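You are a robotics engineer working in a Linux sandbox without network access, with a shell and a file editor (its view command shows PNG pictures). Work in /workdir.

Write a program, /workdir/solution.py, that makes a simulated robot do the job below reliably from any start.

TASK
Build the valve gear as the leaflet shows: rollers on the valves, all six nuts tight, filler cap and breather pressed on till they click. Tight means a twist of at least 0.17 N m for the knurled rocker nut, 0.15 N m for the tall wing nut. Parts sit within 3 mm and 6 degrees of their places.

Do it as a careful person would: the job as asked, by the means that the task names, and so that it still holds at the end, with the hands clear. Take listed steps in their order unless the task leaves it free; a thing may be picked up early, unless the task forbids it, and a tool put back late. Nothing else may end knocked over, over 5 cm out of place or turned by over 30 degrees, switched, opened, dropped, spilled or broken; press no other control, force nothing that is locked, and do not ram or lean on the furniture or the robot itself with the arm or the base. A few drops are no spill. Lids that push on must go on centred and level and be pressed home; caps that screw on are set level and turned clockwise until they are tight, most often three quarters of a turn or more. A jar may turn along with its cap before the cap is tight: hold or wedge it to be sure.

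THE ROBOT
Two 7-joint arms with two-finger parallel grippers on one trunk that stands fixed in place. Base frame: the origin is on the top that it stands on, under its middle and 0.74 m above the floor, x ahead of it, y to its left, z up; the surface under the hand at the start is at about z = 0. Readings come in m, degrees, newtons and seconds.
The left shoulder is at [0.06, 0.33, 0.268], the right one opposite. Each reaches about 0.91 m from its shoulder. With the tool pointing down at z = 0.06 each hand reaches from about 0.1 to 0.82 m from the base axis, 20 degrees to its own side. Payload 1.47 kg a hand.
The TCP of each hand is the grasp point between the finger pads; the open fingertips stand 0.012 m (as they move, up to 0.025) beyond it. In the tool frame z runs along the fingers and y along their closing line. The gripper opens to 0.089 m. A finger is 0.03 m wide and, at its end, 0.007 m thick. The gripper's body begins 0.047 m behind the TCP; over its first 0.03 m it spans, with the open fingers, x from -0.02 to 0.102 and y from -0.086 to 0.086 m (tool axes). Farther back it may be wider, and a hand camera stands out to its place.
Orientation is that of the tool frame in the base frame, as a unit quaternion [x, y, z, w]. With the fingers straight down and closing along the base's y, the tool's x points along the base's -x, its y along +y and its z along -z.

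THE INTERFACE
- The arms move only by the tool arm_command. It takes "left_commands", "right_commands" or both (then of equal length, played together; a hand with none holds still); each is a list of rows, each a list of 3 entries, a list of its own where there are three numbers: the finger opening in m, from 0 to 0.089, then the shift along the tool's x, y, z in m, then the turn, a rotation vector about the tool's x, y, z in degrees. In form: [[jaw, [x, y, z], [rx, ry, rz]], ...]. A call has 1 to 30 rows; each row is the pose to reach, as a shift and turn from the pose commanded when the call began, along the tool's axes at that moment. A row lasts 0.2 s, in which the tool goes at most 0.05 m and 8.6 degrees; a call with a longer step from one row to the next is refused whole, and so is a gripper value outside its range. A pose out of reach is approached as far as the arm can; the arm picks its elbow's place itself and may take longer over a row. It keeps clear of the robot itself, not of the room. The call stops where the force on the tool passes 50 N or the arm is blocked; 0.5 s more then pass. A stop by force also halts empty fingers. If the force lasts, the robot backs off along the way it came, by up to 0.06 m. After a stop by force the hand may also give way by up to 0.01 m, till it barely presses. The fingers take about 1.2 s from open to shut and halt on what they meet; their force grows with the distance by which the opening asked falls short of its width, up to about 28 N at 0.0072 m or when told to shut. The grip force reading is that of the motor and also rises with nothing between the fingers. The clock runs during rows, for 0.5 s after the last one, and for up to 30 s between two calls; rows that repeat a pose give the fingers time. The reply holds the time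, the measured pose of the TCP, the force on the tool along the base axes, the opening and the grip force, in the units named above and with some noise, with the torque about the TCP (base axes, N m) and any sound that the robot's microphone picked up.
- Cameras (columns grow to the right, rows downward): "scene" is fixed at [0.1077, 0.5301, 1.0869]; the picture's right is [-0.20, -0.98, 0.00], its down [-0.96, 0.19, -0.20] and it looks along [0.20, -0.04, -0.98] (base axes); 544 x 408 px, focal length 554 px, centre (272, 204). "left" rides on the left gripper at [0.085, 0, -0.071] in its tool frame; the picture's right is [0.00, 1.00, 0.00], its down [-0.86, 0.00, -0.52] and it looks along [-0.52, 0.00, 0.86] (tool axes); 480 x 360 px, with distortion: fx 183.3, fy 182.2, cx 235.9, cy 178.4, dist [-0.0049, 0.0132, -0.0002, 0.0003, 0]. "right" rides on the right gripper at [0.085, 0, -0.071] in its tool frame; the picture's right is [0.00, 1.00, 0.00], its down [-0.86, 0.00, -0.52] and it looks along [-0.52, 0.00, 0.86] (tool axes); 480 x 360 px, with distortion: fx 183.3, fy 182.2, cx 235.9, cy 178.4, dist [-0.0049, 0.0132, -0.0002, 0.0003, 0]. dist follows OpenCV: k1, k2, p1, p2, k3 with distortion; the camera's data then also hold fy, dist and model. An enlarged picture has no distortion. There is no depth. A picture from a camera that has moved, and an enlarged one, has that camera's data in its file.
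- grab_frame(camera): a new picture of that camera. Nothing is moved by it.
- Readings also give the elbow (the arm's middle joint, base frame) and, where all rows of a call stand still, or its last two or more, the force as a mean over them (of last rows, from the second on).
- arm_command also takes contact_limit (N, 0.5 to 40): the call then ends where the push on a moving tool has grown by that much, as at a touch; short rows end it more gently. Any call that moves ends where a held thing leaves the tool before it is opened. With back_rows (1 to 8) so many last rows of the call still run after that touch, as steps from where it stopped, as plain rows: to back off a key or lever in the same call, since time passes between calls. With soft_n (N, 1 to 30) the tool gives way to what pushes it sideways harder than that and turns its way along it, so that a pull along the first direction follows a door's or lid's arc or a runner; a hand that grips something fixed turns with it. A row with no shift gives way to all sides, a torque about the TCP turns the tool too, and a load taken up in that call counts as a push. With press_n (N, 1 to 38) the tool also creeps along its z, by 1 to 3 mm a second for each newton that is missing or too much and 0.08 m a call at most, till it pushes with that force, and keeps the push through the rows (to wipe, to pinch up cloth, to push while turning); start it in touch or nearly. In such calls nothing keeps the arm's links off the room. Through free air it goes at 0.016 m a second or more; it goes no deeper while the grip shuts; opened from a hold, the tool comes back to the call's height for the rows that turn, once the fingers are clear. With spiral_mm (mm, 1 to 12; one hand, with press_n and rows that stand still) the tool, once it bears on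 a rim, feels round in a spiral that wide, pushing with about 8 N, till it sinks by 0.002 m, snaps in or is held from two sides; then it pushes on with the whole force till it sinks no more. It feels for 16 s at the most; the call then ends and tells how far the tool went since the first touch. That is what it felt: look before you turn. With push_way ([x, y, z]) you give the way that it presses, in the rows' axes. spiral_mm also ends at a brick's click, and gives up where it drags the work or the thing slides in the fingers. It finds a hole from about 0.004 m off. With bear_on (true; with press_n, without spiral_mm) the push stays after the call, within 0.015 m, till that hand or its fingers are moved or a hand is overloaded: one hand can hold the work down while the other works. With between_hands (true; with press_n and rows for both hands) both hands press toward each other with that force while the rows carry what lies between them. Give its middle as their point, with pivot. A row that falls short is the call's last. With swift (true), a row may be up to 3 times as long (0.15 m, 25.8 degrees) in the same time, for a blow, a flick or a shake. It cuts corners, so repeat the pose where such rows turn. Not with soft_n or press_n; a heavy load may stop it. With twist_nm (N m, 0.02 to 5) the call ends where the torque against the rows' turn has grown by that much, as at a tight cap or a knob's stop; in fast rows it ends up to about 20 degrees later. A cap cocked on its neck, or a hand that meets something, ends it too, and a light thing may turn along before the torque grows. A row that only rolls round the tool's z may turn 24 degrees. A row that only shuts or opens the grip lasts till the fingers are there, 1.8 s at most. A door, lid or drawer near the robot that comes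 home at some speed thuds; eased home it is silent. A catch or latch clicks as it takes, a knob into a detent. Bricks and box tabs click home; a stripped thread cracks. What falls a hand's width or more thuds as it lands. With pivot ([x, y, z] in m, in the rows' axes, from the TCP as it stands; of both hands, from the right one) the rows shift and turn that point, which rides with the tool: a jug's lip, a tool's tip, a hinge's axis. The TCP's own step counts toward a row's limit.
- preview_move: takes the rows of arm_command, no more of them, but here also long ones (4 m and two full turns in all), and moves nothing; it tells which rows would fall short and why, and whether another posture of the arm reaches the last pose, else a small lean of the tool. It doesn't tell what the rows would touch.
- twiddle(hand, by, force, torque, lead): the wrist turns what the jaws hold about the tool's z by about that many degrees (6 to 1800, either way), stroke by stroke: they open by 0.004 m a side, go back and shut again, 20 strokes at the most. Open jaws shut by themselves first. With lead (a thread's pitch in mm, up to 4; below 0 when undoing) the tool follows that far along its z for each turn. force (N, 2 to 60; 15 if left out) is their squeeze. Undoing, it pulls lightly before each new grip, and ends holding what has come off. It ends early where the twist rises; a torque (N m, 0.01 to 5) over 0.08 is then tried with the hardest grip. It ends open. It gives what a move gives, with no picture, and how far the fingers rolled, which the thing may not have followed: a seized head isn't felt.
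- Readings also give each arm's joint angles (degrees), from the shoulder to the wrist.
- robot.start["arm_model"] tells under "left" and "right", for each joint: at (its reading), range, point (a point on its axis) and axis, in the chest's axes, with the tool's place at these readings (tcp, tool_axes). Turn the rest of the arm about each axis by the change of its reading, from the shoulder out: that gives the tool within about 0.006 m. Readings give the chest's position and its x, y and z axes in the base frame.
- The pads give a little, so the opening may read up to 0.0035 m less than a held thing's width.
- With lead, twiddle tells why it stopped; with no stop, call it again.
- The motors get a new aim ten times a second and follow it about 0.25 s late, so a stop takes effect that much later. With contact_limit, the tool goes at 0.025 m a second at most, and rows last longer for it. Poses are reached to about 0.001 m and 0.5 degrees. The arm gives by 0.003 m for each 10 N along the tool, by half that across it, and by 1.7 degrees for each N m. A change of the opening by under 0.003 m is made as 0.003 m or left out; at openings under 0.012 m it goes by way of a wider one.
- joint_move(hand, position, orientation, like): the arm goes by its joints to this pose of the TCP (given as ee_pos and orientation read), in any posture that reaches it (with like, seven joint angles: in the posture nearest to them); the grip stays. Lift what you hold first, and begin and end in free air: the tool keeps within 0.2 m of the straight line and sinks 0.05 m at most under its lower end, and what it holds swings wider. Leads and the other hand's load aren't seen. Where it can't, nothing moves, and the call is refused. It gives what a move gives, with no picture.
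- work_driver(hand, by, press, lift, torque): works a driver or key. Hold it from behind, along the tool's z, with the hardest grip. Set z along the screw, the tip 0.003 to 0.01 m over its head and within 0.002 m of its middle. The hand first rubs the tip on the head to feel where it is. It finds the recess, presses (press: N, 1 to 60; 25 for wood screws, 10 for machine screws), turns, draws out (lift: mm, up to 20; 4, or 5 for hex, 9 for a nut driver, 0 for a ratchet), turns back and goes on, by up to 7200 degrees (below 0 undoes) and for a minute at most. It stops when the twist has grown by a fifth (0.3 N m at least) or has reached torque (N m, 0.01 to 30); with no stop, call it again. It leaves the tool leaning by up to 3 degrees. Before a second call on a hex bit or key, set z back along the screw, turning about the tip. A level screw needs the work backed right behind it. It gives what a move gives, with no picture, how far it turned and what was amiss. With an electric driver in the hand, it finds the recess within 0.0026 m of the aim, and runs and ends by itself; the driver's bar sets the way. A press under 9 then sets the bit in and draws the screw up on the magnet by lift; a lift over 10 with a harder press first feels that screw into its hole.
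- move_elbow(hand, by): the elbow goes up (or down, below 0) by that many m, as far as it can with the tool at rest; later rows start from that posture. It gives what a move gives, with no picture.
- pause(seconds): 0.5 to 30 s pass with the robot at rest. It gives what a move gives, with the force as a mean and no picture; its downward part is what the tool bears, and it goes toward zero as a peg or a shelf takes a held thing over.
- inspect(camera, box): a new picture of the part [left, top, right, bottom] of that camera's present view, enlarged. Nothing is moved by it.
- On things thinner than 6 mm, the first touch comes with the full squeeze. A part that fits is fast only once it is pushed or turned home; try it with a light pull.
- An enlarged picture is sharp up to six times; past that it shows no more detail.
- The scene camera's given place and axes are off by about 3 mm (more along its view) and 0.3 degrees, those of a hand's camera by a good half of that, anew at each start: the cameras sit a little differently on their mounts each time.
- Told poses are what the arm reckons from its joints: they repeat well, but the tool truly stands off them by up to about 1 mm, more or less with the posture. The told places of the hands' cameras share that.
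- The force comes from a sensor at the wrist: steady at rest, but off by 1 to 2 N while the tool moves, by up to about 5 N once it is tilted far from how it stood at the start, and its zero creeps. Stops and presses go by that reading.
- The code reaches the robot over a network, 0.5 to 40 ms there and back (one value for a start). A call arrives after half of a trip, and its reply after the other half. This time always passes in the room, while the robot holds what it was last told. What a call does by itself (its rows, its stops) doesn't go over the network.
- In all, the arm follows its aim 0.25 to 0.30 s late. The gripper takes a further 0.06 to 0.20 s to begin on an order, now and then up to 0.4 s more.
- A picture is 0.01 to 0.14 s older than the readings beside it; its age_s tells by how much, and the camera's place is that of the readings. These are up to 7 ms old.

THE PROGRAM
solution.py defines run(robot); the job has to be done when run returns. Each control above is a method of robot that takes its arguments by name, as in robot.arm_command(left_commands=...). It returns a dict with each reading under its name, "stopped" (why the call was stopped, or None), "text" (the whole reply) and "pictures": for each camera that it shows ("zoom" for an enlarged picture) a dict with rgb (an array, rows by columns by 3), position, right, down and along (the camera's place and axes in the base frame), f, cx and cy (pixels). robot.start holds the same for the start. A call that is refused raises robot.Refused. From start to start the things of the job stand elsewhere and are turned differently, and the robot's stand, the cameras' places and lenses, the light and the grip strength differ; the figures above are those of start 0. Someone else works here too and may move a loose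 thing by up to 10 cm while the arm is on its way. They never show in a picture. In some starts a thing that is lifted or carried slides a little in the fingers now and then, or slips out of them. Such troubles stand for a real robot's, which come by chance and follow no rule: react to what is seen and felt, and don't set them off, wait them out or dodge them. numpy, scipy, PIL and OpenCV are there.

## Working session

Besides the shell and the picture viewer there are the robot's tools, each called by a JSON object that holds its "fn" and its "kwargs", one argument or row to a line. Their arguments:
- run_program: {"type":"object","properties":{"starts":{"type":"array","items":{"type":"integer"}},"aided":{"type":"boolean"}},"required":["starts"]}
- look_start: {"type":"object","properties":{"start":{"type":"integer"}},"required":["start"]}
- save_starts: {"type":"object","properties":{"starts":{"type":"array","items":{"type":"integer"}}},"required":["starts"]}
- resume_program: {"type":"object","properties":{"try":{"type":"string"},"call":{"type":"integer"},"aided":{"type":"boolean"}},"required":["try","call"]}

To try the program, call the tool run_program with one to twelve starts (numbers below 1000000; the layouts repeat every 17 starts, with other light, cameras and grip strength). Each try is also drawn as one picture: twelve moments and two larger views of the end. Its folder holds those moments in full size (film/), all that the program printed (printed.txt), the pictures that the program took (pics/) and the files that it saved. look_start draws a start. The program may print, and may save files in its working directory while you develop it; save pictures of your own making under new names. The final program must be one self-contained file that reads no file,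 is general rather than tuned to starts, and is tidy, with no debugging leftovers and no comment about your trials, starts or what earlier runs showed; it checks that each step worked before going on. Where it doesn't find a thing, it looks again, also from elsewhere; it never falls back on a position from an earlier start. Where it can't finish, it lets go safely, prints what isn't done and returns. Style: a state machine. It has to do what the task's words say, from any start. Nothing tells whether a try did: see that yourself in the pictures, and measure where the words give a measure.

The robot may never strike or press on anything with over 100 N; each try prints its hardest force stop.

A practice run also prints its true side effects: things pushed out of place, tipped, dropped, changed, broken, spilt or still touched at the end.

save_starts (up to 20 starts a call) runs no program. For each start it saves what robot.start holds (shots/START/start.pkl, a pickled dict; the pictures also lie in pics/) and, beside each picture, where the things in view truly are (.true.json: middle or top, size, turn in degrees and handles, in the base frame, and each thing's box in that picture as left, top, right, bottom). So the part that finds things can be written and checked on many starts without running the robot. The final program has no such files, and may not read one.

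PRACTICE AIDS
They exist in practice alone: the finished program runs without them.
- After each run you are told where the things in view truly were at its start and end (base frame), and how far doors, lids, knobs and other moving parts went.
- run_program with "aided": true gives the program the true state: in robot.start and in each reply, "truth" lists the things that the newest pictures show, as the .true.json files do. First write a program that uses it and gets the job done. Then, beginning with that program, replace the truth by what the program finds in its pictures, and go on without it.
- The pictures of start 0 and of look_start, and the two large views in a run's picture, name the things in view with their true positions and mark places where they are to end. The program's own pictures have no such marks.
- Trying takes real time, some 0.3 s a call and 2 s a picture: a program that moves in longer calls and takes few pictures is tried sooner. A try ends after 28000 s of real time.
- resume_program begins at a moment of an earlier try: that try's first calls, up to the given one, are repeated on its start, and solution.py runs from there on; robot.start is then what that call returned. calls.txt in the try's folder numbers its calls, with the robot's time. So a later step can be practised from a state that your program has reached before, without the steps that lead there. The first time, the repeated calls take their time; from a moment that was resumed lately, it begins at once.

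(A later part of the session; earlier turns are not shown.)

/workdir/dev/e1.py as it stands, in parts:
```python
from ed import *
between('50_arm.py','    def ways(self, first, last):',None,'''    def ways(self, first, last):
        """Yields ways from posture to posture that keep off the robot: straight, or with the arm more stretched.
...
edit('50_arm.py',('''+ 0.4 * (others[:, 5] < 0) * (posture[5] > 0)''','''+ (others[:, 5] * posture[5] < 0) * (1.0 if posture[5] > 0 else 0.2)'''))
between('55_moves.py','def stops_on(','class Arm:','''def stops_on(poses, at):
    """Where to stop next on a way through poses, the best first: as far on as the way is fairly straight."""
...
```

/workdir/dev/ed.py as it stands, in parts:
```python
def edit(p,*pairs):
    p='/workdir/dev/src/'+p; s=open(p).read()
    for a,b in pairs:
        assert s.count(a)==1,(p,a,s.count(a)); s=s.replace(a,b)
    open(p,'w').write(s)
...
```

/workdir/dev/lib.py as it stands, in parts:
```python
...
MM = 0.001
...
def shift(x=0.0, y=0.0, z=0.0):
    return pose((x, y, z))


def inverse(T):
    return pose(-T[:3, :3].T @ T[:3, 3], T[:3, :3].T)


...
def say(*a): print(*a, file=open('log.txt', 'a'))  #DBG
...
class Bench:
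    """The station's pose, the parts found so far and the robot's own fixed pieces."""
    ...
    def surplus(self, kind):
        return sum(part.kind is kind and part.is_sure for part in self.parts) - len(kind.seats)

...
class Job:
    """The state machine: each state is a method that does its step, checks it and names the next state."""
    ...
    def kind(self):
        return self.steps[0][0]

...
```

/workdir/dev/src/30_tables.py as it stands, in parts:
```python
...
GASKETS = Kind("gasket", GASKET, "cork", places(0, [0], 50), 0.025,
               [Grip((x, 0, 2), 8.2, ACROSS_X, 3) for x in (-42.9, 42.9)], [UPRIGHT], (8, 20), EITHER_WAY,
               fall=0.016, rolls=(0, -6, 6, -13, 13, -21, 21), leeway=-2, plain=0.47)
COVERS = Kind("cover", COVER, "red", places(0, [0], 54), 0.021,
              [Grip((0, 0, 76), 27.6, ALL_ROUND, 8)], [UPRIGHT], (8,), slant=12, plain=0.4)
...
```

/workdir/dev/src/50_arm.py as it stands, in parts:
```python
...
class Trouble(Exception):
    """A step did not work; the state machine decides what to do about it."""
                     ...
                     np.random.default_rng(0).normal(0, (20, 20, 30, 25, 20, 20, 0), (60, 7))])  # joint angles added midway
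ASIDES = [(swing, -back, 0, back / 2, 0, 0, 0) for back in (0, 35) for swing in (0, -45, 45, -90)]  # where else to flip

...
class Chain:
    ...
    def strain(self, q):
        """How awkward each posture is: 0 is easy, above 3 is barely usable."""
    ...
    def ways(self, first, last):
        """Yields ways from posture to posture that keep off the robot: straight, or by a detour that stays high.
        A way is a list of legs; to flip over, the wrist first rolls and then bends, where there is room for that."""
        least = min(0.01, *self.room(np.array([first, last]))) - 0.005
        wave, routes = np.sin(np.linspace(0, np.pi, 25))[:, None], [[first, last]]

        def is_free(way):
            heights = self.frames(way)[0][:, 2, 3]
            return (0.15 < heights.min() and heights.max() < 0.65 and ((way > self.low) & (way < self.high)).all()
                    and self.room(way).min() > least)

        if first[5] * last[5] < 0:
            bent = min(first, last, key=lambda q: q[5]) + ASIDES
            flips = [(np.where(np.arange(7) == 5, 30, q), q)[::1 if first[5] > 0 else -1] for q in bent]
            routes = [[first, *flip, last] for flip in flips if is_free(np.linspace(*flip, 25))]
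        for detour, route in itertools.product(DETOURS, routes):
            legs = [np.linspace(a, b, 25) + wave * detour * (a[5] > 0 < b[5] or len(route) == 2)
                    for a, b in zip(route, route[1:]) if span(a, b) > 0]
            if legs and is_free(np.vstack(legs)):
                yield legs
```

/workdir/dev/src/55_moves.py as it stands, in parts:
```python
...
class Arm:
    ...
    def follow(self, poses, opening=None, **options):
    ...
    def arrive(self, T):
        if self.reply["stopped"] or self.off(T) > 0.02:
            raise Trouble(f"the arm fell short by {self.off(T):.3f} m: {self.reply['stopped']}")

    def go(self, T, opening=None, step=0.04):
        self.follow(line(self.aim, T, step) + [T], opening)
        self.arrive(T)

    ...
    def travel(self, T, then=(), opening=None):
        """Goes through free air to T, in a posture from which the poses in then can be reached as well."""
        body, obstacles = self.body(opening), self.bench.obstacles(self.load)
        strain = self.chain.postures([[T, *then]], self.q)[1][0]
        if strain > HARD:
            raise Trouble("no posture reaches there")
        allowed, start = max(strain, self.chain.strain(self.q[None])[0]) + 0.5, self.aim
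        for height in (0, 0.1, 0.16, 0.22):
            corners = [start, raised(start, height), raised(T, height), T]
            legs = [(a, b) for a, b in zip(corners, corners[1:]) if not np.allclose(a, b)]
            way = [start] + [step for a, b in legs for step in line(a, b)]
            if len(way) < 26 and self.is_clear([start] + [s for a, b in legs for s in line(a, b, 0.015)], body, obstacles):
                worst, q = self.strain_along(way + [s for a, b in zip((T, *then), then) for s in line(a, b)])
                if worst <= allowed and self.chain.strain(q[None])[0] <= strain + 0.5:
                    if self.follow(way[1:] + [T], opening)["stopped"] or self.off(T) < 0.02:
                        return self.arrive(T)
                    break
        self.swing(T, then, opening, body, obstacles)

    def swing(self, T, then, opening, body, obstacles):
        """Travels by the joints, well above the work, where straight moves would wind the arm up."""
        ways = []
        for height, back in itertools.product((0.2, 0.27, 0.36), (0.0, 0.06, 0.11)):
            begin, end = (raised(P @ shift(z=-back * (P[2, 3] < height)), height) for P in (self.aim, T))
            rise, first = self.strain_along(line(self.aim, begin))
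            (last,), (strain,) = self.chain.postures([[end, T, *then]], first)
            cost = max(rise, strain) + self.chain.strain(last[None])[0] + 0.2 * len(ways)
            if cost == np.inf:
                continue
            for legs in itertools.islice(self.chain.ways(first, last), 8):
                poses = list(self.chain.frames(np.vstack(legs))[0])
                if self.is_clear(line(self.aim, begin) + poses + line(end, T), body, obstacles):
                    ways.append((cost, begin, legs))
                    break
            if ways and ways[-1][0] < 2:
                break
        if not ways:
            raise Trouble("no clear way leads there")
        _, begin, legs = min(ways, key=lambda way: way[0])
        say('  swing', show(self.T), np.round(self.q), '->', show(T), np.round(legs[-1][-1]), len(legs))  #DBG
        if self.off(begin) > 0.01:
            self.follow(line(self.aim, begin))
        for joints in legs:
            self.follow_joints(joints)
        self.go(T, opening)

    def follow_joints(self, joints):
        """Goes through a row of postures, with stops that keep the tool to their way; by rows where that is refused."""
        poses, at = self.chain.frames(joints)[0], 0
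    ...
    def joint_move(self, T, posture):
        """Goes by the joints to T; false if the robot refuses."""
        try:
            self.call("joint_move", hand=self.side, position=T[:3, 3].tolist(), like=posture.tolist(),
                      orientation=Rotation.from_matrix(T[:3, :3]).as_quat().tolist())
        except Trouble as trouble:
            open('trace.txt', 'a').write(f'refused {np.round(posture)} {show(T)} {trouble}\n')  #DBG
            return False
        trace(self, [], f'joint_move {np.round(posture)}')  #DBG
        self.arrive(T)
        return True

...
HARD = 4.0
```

```bash
cd /workdir/dev; cat > /tmp/e.py <<'EOF'
from ed import *
edit('50_arm.py',
("for back in (0, 35) for swing in (0, -45, 45, -90)]","for swing in (0, -45, 45, -90) for back in (0, 35)]"),
("(a[5] > 0 < b[5] or len(route) == 2)","(len(route) == 2 or min(a[5], b[5]) > 0)"))
edit('55_moves.py',
("""        allowed, start = max(strain, self.chain.strain(self.q[None])[0]) + 0.5, self.aim
""","""        allowed, start, awkward = max(strain, self.chain.strain(self.q[None])[0]) + 0.5, self.aim, []
"""),
("""                        return self.arrive(T)
                    break
        self.swing(T, then, opening, body, obstacles)
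""","""                        return self.arrive(T)
                    awkward = []
                    break
                awkward += [way] * bool(worst < HARD)
        if not self.swing(T, then, opening, body, obstacles):
            if not awkward:
                raise Trouble("no clear way leads there")
            self.follow(awkward[0][1:] + [T], opening)
            self.arrive(T)
"""),
('''where straight moves would wind the arm up."""''','''where straight moves would wind the arm up; false if it cannot."""'''),
("""            raise Trouble("no clear way leads there")
        _, begin""","""            return False
        _, begin"""),
("""        self.go(T, opening)

    def follow_joints""","""        self.go(T, opening)
        return True

    def follow_joints"""))
edit('55_moves.py',("""                awkward += [way] * bool(worst < HARD)
""","""                if worst < HARD:
                    awkward.append(way)
"""))
EOF
PYTHONPATH=. python3 /tmp/e.py; cd ..; cat > dev/t5.py <<'EOF'


def run(robot):
    job = Job(robot)
    job.steps = [s for s in job.steps if s[0] in (GASKETS, COVERS)]
    Bench.missing = lambda self: [k for k in (GASKETS, COVERS) if self.surplus(k) < 0]
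    plain, count = Job.line_up, [0]
    rng = np.random.default_rng(int(abs(robot.start['left_ee_pos'][1]) * 1e4) + int(robot.start['pictures']['left']['rgb'].sum()) % 1000)
    def line_up(self, seat):
        seat = plain(self, seat)
        count[0] += 1
        if self.kind is GASKETS and count[0] <= 2:
            a, r = rng.uniform(0, 6.28), rng.uniform(1.5, 3.5)
            say('OFFSET', r * np.cos(a), r * np.sin(a))
            seat = shift(r * np.cos(a) * MM, r * np.sin(a) * MM) @ seat
            self.arm.go(shift(z=self.kind.entry + 0.005) @ seat @ inverse(self.arm.hold))
        return seat
    Job.line_up = line_up
    job.run()
EOF
python3 dev/build.py dev/t5.py
```

```text
(no output)
```

{"fn": "run_program", "kwargs": {
  "starts": [85,86,87,89,90,91],
  "aided": true
}}

```text
start 85: the program ran to its end; ended at 260 s after 150 calls; force stops 0; side effects: none; picture: runs/029_start85/film.png
truly, at the start (base frame, m): pushrod middle [0.326, 0.331, 0.039], turned -90.0 degrees; rocker arm middle [0.148, 0.518, 0.01], turned 73.0 degrees; pushrod middle [0.326, 0.291, 0.039], turned -90.0 degrees; rocker arm middle [0.169, 0.434, 0.01], turned 106.0 degrees; pushrod middle [0.326, 0.251, 0.039], turned -90.0 degrees; rocker arm middle [0.347, 0.757, 0.018], turned -178.0 degrees; pushrod middle [0.326, 0.211, 0.039], turned -90.0 degrees; rocker arm middle [0.16, 0.661, 0.01], turned -102.0 degrees; pushrod guide middle [0.419, 0.496, 0.005], turned -39.0 degrees; pushrod guide middle [0.485, 0.508, 0.005], turned -98.0 degrees; cork gasket middle [0.45, 0.678, 0.014], turned -90.0 degrees; clear rocker cover middle [0.449, 0.33, 0.043], turned 81.0 degrees; knurled rocker nut middle [0.165, 0.588, 0.008], turned -62.0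 degrees; knurled rocker nut middle [0.124, 0.716, 0.008], turned -72.0 degrees; knurled rocker nut middle [0.276, 0.734, 0.012], turned -64.0 degrees; knurled rocker nut middle [0.273, 0.68, 0.012], turned 73.0 degrees
truly, at the end (base frame, m): pushrod middle [0.326, 0.331, 0.039], turned -90.0 degrees; rocker arm middle [0.148, 0.518, 0.01], turned 73.0 degrees; pushrod middle [0.326, 0.291, 0.039], turned -90.0 degrees; rocker arm middle [0.169, 0.434, 0.01], turned 106.0 degrees; rocker arm middle [0.347, 0.757, 0.018], turned -178.0 degrees; pushrod middle [0.326, 0.211, 0.039], turned -90.0 degrees; rocker arm middle [0.16, 0.661, 0.01], turned -102.0 degrees; pushrod guide middle [0.419, 0.496, 0.005], turned -39.0 degrees; pushrod guide middle [0.485, 0.508, 0.005], turned -98.0 degrees; cork gasket middle [0.29, 0.493, 0.052], turned 90.0 degrees; clear rocker cover middle [0.29, 0.493, 0.097], turned -90.0 degrees; knurled rocker nut middle [0.166, 0.588, 0.008], turned -62.0 degrees; knurled rocker nut middle [0.124, 0.716, 0.008], turned -72.0 degrees; knurled rocker nut middle [0.276, 0.734, 0.012], turned -64.0 degrees; knurled rocker nut middle [0.273, 0.68, 0.012], turned 73.0 degrees; tall wing nut middle [0.254, 0.326, 0.062], turned -90.0 degrees

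start 86: the program ran to its end; ended at 216 s after 128 calls; force stops 0; side effects: none; picture: runs/029_start86/film.png
truly, at the start (base frame, m): pushrod middle [0.326, 0.23, 0.039], turned -90.0 degrees; rocker arm middle [0.296, 0.718, 0.01], turned -92.0 degrees; pushrod middle [0.326, 0.19, 0.039], turned -90.0 degrees; rocker arm middle [0.117, 0.477, 0.01], turned -42.0 degrees; pushrod middle [0.326, 0.15, 0.039], turned -90.0 degrees; rocker arm middle [0.273, 0.642, 0.014], turned -26.0 degrees; pushrod middle [0.326, 0.11, 0.039], turned -90.0 degrees; rocker arm middle [0.145, 0.717, 0.01], turned -107.0 degrees; pushrod guide middle [0.135, 0.243, 0.005], turned -96.0 degrees; pushrod guide middle [0.386, 0.439, 0.005], turned 122.0 degrees; cork gasket middle [0.424, 0.613, 0.01], turned -84.0 degrees; clear rocker cover middle [0.448, 0.2, 0.043], turned -87.0 degrees; knurled rocker nut middle [0.054, 0.604, 0.008], turned -79.0 degrees; knurled rocker nut middle [0.42, 0.356, 0.008], turned -93.0 degrees; knurled rocker nut middle [0.164, 0.309, 0.008], turned 62.0 degrees; knurled rocker nut middle [0.183, 0.398, 0.008], turned -103.0 degrees
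truly, at the end (base frame, m): pushrod middle [0.326, 0.23, 0.039], turned -90.0 degrees; rocker arm middle [0.296, 0.718, 0.01], turned -92.0 degrees; pushrod middle [0.326, 0.19, 0.039], turned -90.0 degrees; rocker arm middle [0.117, 0.477, 0.01], turned -41.0 degrees; pushrod middle [0.326, 0.15, 0.039], turned -90.0 degrees; rocker arm middle [0.273, 0.642, 0.014], turned -26.0 degrees; pushrod middle [0.326, 0.11, 0.039], turned -90.0 degrees; rocker arm middle [0.145, 0.717, 0.01], turned -107.0 degrees; pushrod guide middle [0.135, 0.243, 0.005], turned -96.0 degrees; pushrod guide middle [0.386, 0.439, 0.005], turned 122.0 degrees; cork gasket middle [0.29, 0.392, 0.052], turned 90.0 degrees; clear rocker cover middle [0.291, 0.393, 0.097], turned -90.0 degrees; knurled rocker nut middle [0.054, 0.604, 0.008], turned -79.0 degrees; knurled rocker nut middle [0.42, 0.356, 0.008], turned -93.0 degrees; knurled rocker nut middle [0.164, 0.309, 0.008], turned 62.0 degrees; knurled rocker nut middle [0.183, 0.398, 0.008], turned -103.0 degrees

start 87: the program ran to its end; ended at 149 s after 87 calls; force stops 0; side effects: none; picture: runs/029_start87/film.png
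truly, at the start (base frame, m): pushrod middle [0.276, -0.119, 0.039], turned -90.0 degrees; rocker arm middle [0.277, 0.358, 0.01], turned -94.0 degrees; pushrod middle [0.276, -0.159, 0.039], turned -90.0 degrees; rocker arm middle [0.17, 0.225, 0.013], turned -75.0 degrees; pushrod middle [0.276, -0.199, 0.039], turned -90.0 degrees; rocker arm middle [0.129, -0.033, 0.01], turned -75.0 degrees; pushrod middle [0.276, -0.239, 0.039], turned -90.0 degrees; rocker arm middle [0.098, 0.131, 0.01], turned -65.0 degrees; pushrod guide middle [0.364, 0.035, 0.005], turned 7.0 degrees; pushrod guide middle [0.475, -0.232, 0.005], turned 86.0 degrees; cork gasket middle [0.4, 0.228, 0.014], turned -90.0 degrees; clear rocker cover middle [0.352, -0.117, 0.043], turned 94.0 degrees; knurled rocker nut middle [0.385, 0.079, 0.008], turned -38.0 degrees; knurled rocker nut middle [0.175, 0.277, 0.012], turned 60.0 degrees; knurled rocker nut middle [0.017, 0.099, 0.008], turned 54.0 degrees; knurled rocker nut middle [0.167, 0.335, 0.008], turned -95.0 degrees
truly, at the end (base frame, m): pushrod middle [0.276, -0.119, 0.039], turned -90.0 degrees; rocker arm middle [0.277, 0.358, 0.01], turned -94.0 degrees; pushrod middle [0.276, -0.159, 0.039], turned -90.0 degrees; rocker arm middle [0.17, 0.225, 0.013], turned -75.0 degrees; pushrod middle [0.276, -0.199, 0.039], turned -90.0 degrees; rocker arm middle [0.129, -0.033, 0.01], turned -75.0 degrees; pushrod middle [0.276, -0.239, 0.039], turned -90.0 degrees; rocker arm middle [0.098, 0.131, 0.01], turned -65.0 degrees; pushrod guide middle [0.364, 0.035, 0.005], turned 7.0 degrees; pushrod guide middle [0.475, -0.232, 0.005], turned 86.0 degrees; cork gasket middle [0.24, 0.043, 0.052], turned 90.0 degrees; clear rocker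 cover middle [0.24, 0.043, 0.097], turned -90.0 degrees; knurled rocker nut middle [0.385, 0.079, 0.008], turned -38.0 degrees; knurled rocker nut middle [0.175, 0.277, 0.012], turned 60.0 degrees; knurled rocker nut middle [0.017, 0.099, 0.008], turned 54.0 degrees; knurled rocker nut middle [0.167, 0.335, 0.008], turned -95.0 degrees

start 89: the program ran to its end; ended at 214 s after 121 calls; force stops 0; side effects: none; picture: runs/029_start89/film.png
truly, at the start (base frame, m): pushrod middle [0.276, 0.281, 0.039], turned -90.0 degrees; rocker arm middle [0.113, 0.696, 0.01], turned 74.0 degrees; pushrod middle [0.276, 0.241, 0.039], turned -90.0 degrees; rocker arm middle [0.191, 0.761, 0.01], turned 86.0 degrees; pushrod middle [0.276, 0.201, 0.039], turned -90.0 degrees; rocker arm middle [0.411, 0.418, 0.011], turned -110.0 degrees; pushrod middle [0.276, 0.161, 0.039], turned -90.0 degrees; rocker arm middle [0.068, 0.502, 0.01], turned 109.0 degrees; pushrod guide middle [0.359, 0.441, 0.005], turned -116.0 degrees; pushrod guide middle [0.437, 0.421, 0.005], turned -117.0 degrees; cork gasket middle [0.392, 0.575, 0.01], turned 79.0 degrees; clear rocker cover middle [0.412, 0.253, 0.043], turned -90.0 degrees; knurled rocker nut middle [0.329, 0.725, 0.011], turned 90.0 degrees; knurled rocker nut middle [0.125, 0.401, 0.008], turned -98.0 degrees; knurled rocker nut middle [0.302, 0.442, 0.008], turned 173.0 degrees; knurled rocker nut middle [0.048, 0.591, 0.008], turned 157.0 degrees
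truly, at the end (base frame, m): rocker arm middle [0.113, 0.696, 0.01], turned 74.0 degrees; pushrod middle [0.276, 0.241, 0.039], turned -90.0 degrees; rocker arm middle [0.191, 0.761, 0.01], turned 86.0 degrees; pushrod middle [0.276, 0.201, 0.039], turned -90.0 degrees; rocker arm middle [0.411, 0.418, 0.011], turned -110.0 degrees; pushrod middle [0.276, 0.161, 0.039], turned -90.0 degrees; rocker arm middle [0.068, 0.503, 0.01], turned 109.0 degrees; pushrod guide middle [0.359, 0.441, 0.005], turned -116.0 degrees; pushrod guide middle [0.437, 0.421, 0.005], turned -117.0 degrees; cork gasket middle [0.24, 0.443, 0.052], turned 90.0 degrees; clear rocker cover middle [0.24, 0.442, 0.097], turned -90.0 degrees; knurled rocker nut middle [0.329, 0.725, 0.011], turned 90.0 degrees; knurled rocker nut middle [0.125, 0.401, 0.008], turned -98.0 degrees; knurled rocker nut middle [0.302, 0.442, 0.008], turned 173.0 degrees; knurled rocker nut middle [0.056, 0.586, 0.008], turned 157.0 degrees; tall wing nut middle [0.204, 0.276, 0.062], turned -90.0 degrees

start 90: the program ran to its end; ended at 233 s after 136 calls; force stops 0; side effects: none; picture: runs/029_start90/film.png
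truly, at the start (base frame, m): pushrod middle [0.326, 0.03, 0.039], turned -90.0 degrees; rocker arm middle [0.224, 0.223, 0.013], turned -19.0 degrees; pushrod middle [0.326, -0.01, 0.039], turned -90.0 degrees; rocker arm middle [0.328, 0.435, 0.018], turned -90.0 degrees; pushrod middle [0.326, -0.05, 0.039], turned -90.0 degrees; rocker arm middle [0.116, 0.237, 0.01], turned -57.0 degrees; pushrod middle [0.326, -0.09, 0.039], turned -90.0 degrees; rocker arm middle [0.089, 0.123, 0.01], turned -34.0 degrees; pushrod guide middle [0.461, 0.208, 0.005], turned -2.0 degrees; pushrod guide middle [0.375, 0.238, 0.005], turned 175.0 degrees; cork gasket middle [0.45, 0.377, 0.014], turned -90.0 degrees; clear rocker cover middle [0.439, 0.035, 0.043], turned -91.0 degrees; knurled rocker nut middle [0.276, 0.384, 0.012], turned 23.0 degrees; knurled rocker nut middle [0.366, 0.186, 0.008], turned 67.0 degrees; knurled rocker nut middle [0.148, 0.486, 0.008], turned -113.0 degrees; knurled rocker nut middle [0.181, 0.378, 0.008], turned 175.0 degrees
truly, at the end (base frame, m): pushrod middle [0.326, 0.03, 0.039], turned -90.0 degrees; rocker arm middle [0.224, 0.223, 0.013], turned -19.0 degrees; pushrod middle [0.326, -0.01, 0.039], turned -90.0 degrees; rocker arm middle [0.328, 0.435, 0.018], turned -90.0 degrees; pushrod middle [0.326, -0.05, 0.039], turned -90.0 degrees; rocker arm middle [0.116, 0.237, 0.01], turned -57.0 degrees; pushrod middle [0.326, -0.09, 0.039], turned -90.0 degrees; rocker arm middle [0.089, 0.123, 0.01], turned -34.0 degrees; pushrod guide middle [0.461, 0.208, 0.005], turned -2.0 degrees; pushrod guide middle [0.375, 0.238, 0.005], turned 175.0 degrees; cork gasket middle [0.29, 0.192, 0.052], turned 90.0 degrees; clear rocker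 cover middle [0.29, 0.192, 0.097], turned -90.0 degrees; knurled rocker nut middle [0.276, 0.384, 0.012], turned 23.0 degrees; knurled rocker nut middle [0.366, 0.186, 0.008], turned 67.0 degrees; knurled rocker nut middle [0.148, 0.486, 0.008], turned -113.0 degrees; knurled rocker nut middle [0.181, 0.378, 0.008], turned 175.0 degrees

start 91: the program ran to its end; ended at 279 s after 160 calls; force stops 0; side effects: none; picture: runs/029_start91/film.png
truly, at the start (base frame, m): pushrod middle [0.326, 0.231, 0.039], turned -90.0 degrees; rocker arm middle [0.35, 0.696, 0.013], turned -179.0 degrees; pushrod middle [0.326, 0.191, 0.039], turned -90.0 degrees; rocker arm middle [0.155, 0.692, 0.01], turned -39.0 degrees; pushrod middle [0.326, 0.151, 0.039], turned -90.0 degrees; rocker arm middle [0.134, 0.527, 0.01], turned -136.0 degrees; pushrod middle [0.326, 0.111, 0.039], turned -90.0 degrees; rocker arm middle [0.265, 0.531, 0.012], turned 79.0 degrees; pushrod guide middle [0.187, 0.305, 0.005], turned 141.0 degrees; pushrod guide middle [0.49, 0.419, 0.005], turned 56.0 degrees; cork gasket middle [0.45, 0.578, 0.014], turned -90.0 degrees; clear rocker cover middle [0.426, 0.177, 0.043], turned -76.0 degrees; knurled rocker nut middle [0.333, 0.523, 0.008], turned -83.0 degrees; knurled rocker nut middle [0.141, 0.629, 0.008], turned -49.0 degrees; knurled rocker nut middle [0.267, 0.586, 0.012], turned -87.0 degrees; knurled rocker nut middle [0.365, 0.478, 0.008], turned 90.0 degrees
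truly, at the end (base frame, m): pushrod middle [0.326, 0.231, 0.039], turned -90.0 degrees; rocker arm middle [0.35, 0.696, 0.013], turned -179.0 degrees; pushrod middle [0.326, 0.191, 0.039], turned -90.0 degrees; rocker arm middle [0.156, 0.695, 0.01], turned -39.0 degrees; pushrod middle [0.326, 0.151, 0.039], turned -90.0 degrees; rocker arm middle [0.13, 0.532, 0.01], turned -130.0 degrees; pushrod middle [0.326, 0.111, 0.039], turned -90.0 degrees; rocker arm middle [0.265, 0.531, 0.012], turned 79.0 degrees; pushrod guide middle [0.187, 0.305, 0.005], turned 141.0 degrees; pushrod guide middle [0.49, 0.419, 0.005], turned 56.0 degrees; cork gasket middle [0.29, 0.393, 0.052], turned 90.0 degrees; clear rocker cover middle [0.29, 0.392, 0.097], turned -90.0 degrees; knurled rocker nut middle [0.333, 0.523, 0.008], turned -83.0 degrees; knurled rocker nut middle [0.141, 0.629, 0.008], turned -49.0 degrees; knurled rocker nut middle [0.267, 0.586, 0.012], turned -87.0 degrees; knurled rocker nut middle [0.365, 0.478, 0.008], turned 90.0 degrees
```

```bash
cd /workdir; ls runs | tail -12; for d in runs/029_*; do echo "== $d"; grep -E "OFFSET|holes|lowered|TROUBLE|threaded" $d/log.txt | cut -c1-170 | head -30; done
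```

```text
026_start90
026_start91
026_start92
027_start86
028_start86
028_start90
029_start85
029_start86
029_start87
029_start89
029_start90
029_start91
== runs/029_start85
OFFSET 0.9295601223285447 1.6549350475592635
  lowered to 18.4 [-0.7 -1.4  3.7] [-0.01, 0.16, 0.03] 
  holes [25.7 24.2] 0.0083
TROUBLE FIT the gasket does not go home
OFFSET 1.0683956738329834 -2.4878704931435722
  lowered to 18.0 [-0.1  0.   4. ] [-0.01, 0.19, 0.01] 
  holes [25.9 25.4] 0.0083
TROUBLE FIT the gasket does not go home
  lowered to 15.9 [ 0.7 -0.2 -0.4] [0.0, 0.0, -0.05] 
  holes [16.  16.3] 0.0079
  lowered to -0.3 [1.4 0.5 0.2] [0.09, -0.02, 0.21] 
== runs/029_start86
OFFSET 1.6069538327714132 0.34154755472065346
  lowered to 17.1 [-1.2  0.1  3.5] [-0.03, 0.19, -0.08] 
  holes [24.3 24.8] 0.0084
TROUBLE FIT the gasket does not go home
OFFSET 0.6175407696052809 1.4696466892034206
  lowered to 15.7 [-0.8 -3.   0.7] [-0.07, 0.05, 0.05] 
  holes [20.5 20.9] 0.0084
  lowered to 0.3 [-1.8 -0.3  2.4] [-0.02, 0.01, -0.02] 
== runs/029_start87
OFFSET 0.11913619952124728 2.6246617417036298
  lowered to 16.5 [-0.9 -3.5 -0.2] [-0.02, -0.06, 0.17] 
  holes [19.9 21. ] 0.0084
  lowered to -0.6 [ 0.1 -1.   0.5] [0.1, 0.03, -0.01] 
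== runs/029_start89
OFFSET 1.5147327600722496 0.9519535469310252
  lowered to 17.7 [-0.5  0.1  4. ] [-0.05, 0.16, 0.04] 
  holes [25.5 25.1] 0.0084
TROUBLE FIT the gasket does not go home
OFFSET -1.6104162118483987 -0.5081753160461248
  lowered to 16.8 [3.5 1.  1.7] [-0.04, 0.06, 0.01] 
  holes [17.5 16.3] 0.0081
  lowered to -1.8 [ 0.5  0.5 -0.6] [-0.08, 0.07, 0.01] 
== runs/029_start90
OFFSET 2.0540009100097314 -0.32308510446497396
  lowered to 16.9 [-3.   0.6  3.3] [-0.03, 0.12, -0.21] 
  holes [21.9 25.7] 0.0084
TROUBLE FIT the gasket does not go home
OFFSET -2.243363689376979 -0.7557076385903363
  lowered to 18.0 [0.4 1.9 3.1] [-0.27, 0.09, -0.13] 
  holes [26.8 23.1] 0.0084
TROUBLE FIT the gasket does not go home
  lowered to 15.8 [ 0.1 -0.3 -0.6] [0.01, -0.03, 0.02] 
  holes [15.8 15.7] 0.008
  lowered to -0.4 [-1.   1.4  2.3] [-0.08, -0.05, 0.0] 
== runs/029_start91
OFFSET -2.190009390385047 0.5694792902598643
  lowered to 18.1 [ 1.8 -0.3  4.5] [0.15, 0.27, 0.12] 
  holes [26.1 26.4] 0.0083
TROUBLE FIT the gasket does not go home
OFFSET 2.404582216277551 -0.06975833166893246
  lowered to 18.0 [-0.5  0.1  4.6] [-0.07, 0.34, -0.21] 
  holes [25.3 25.5] 0.0083
TROUBLE FIT the gasket does not go home
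  lowered to 16.1 [ 0.8 -0.3  0.1] [0.05, 0.09, 0.01] 
  holes [15.9 16.1] 0.0079
  lowered to 0.3 [ 1.2 -0.1 -1.4] [0.01, 0.15, 0.01] stopped in row 17 (left hand): the force
```

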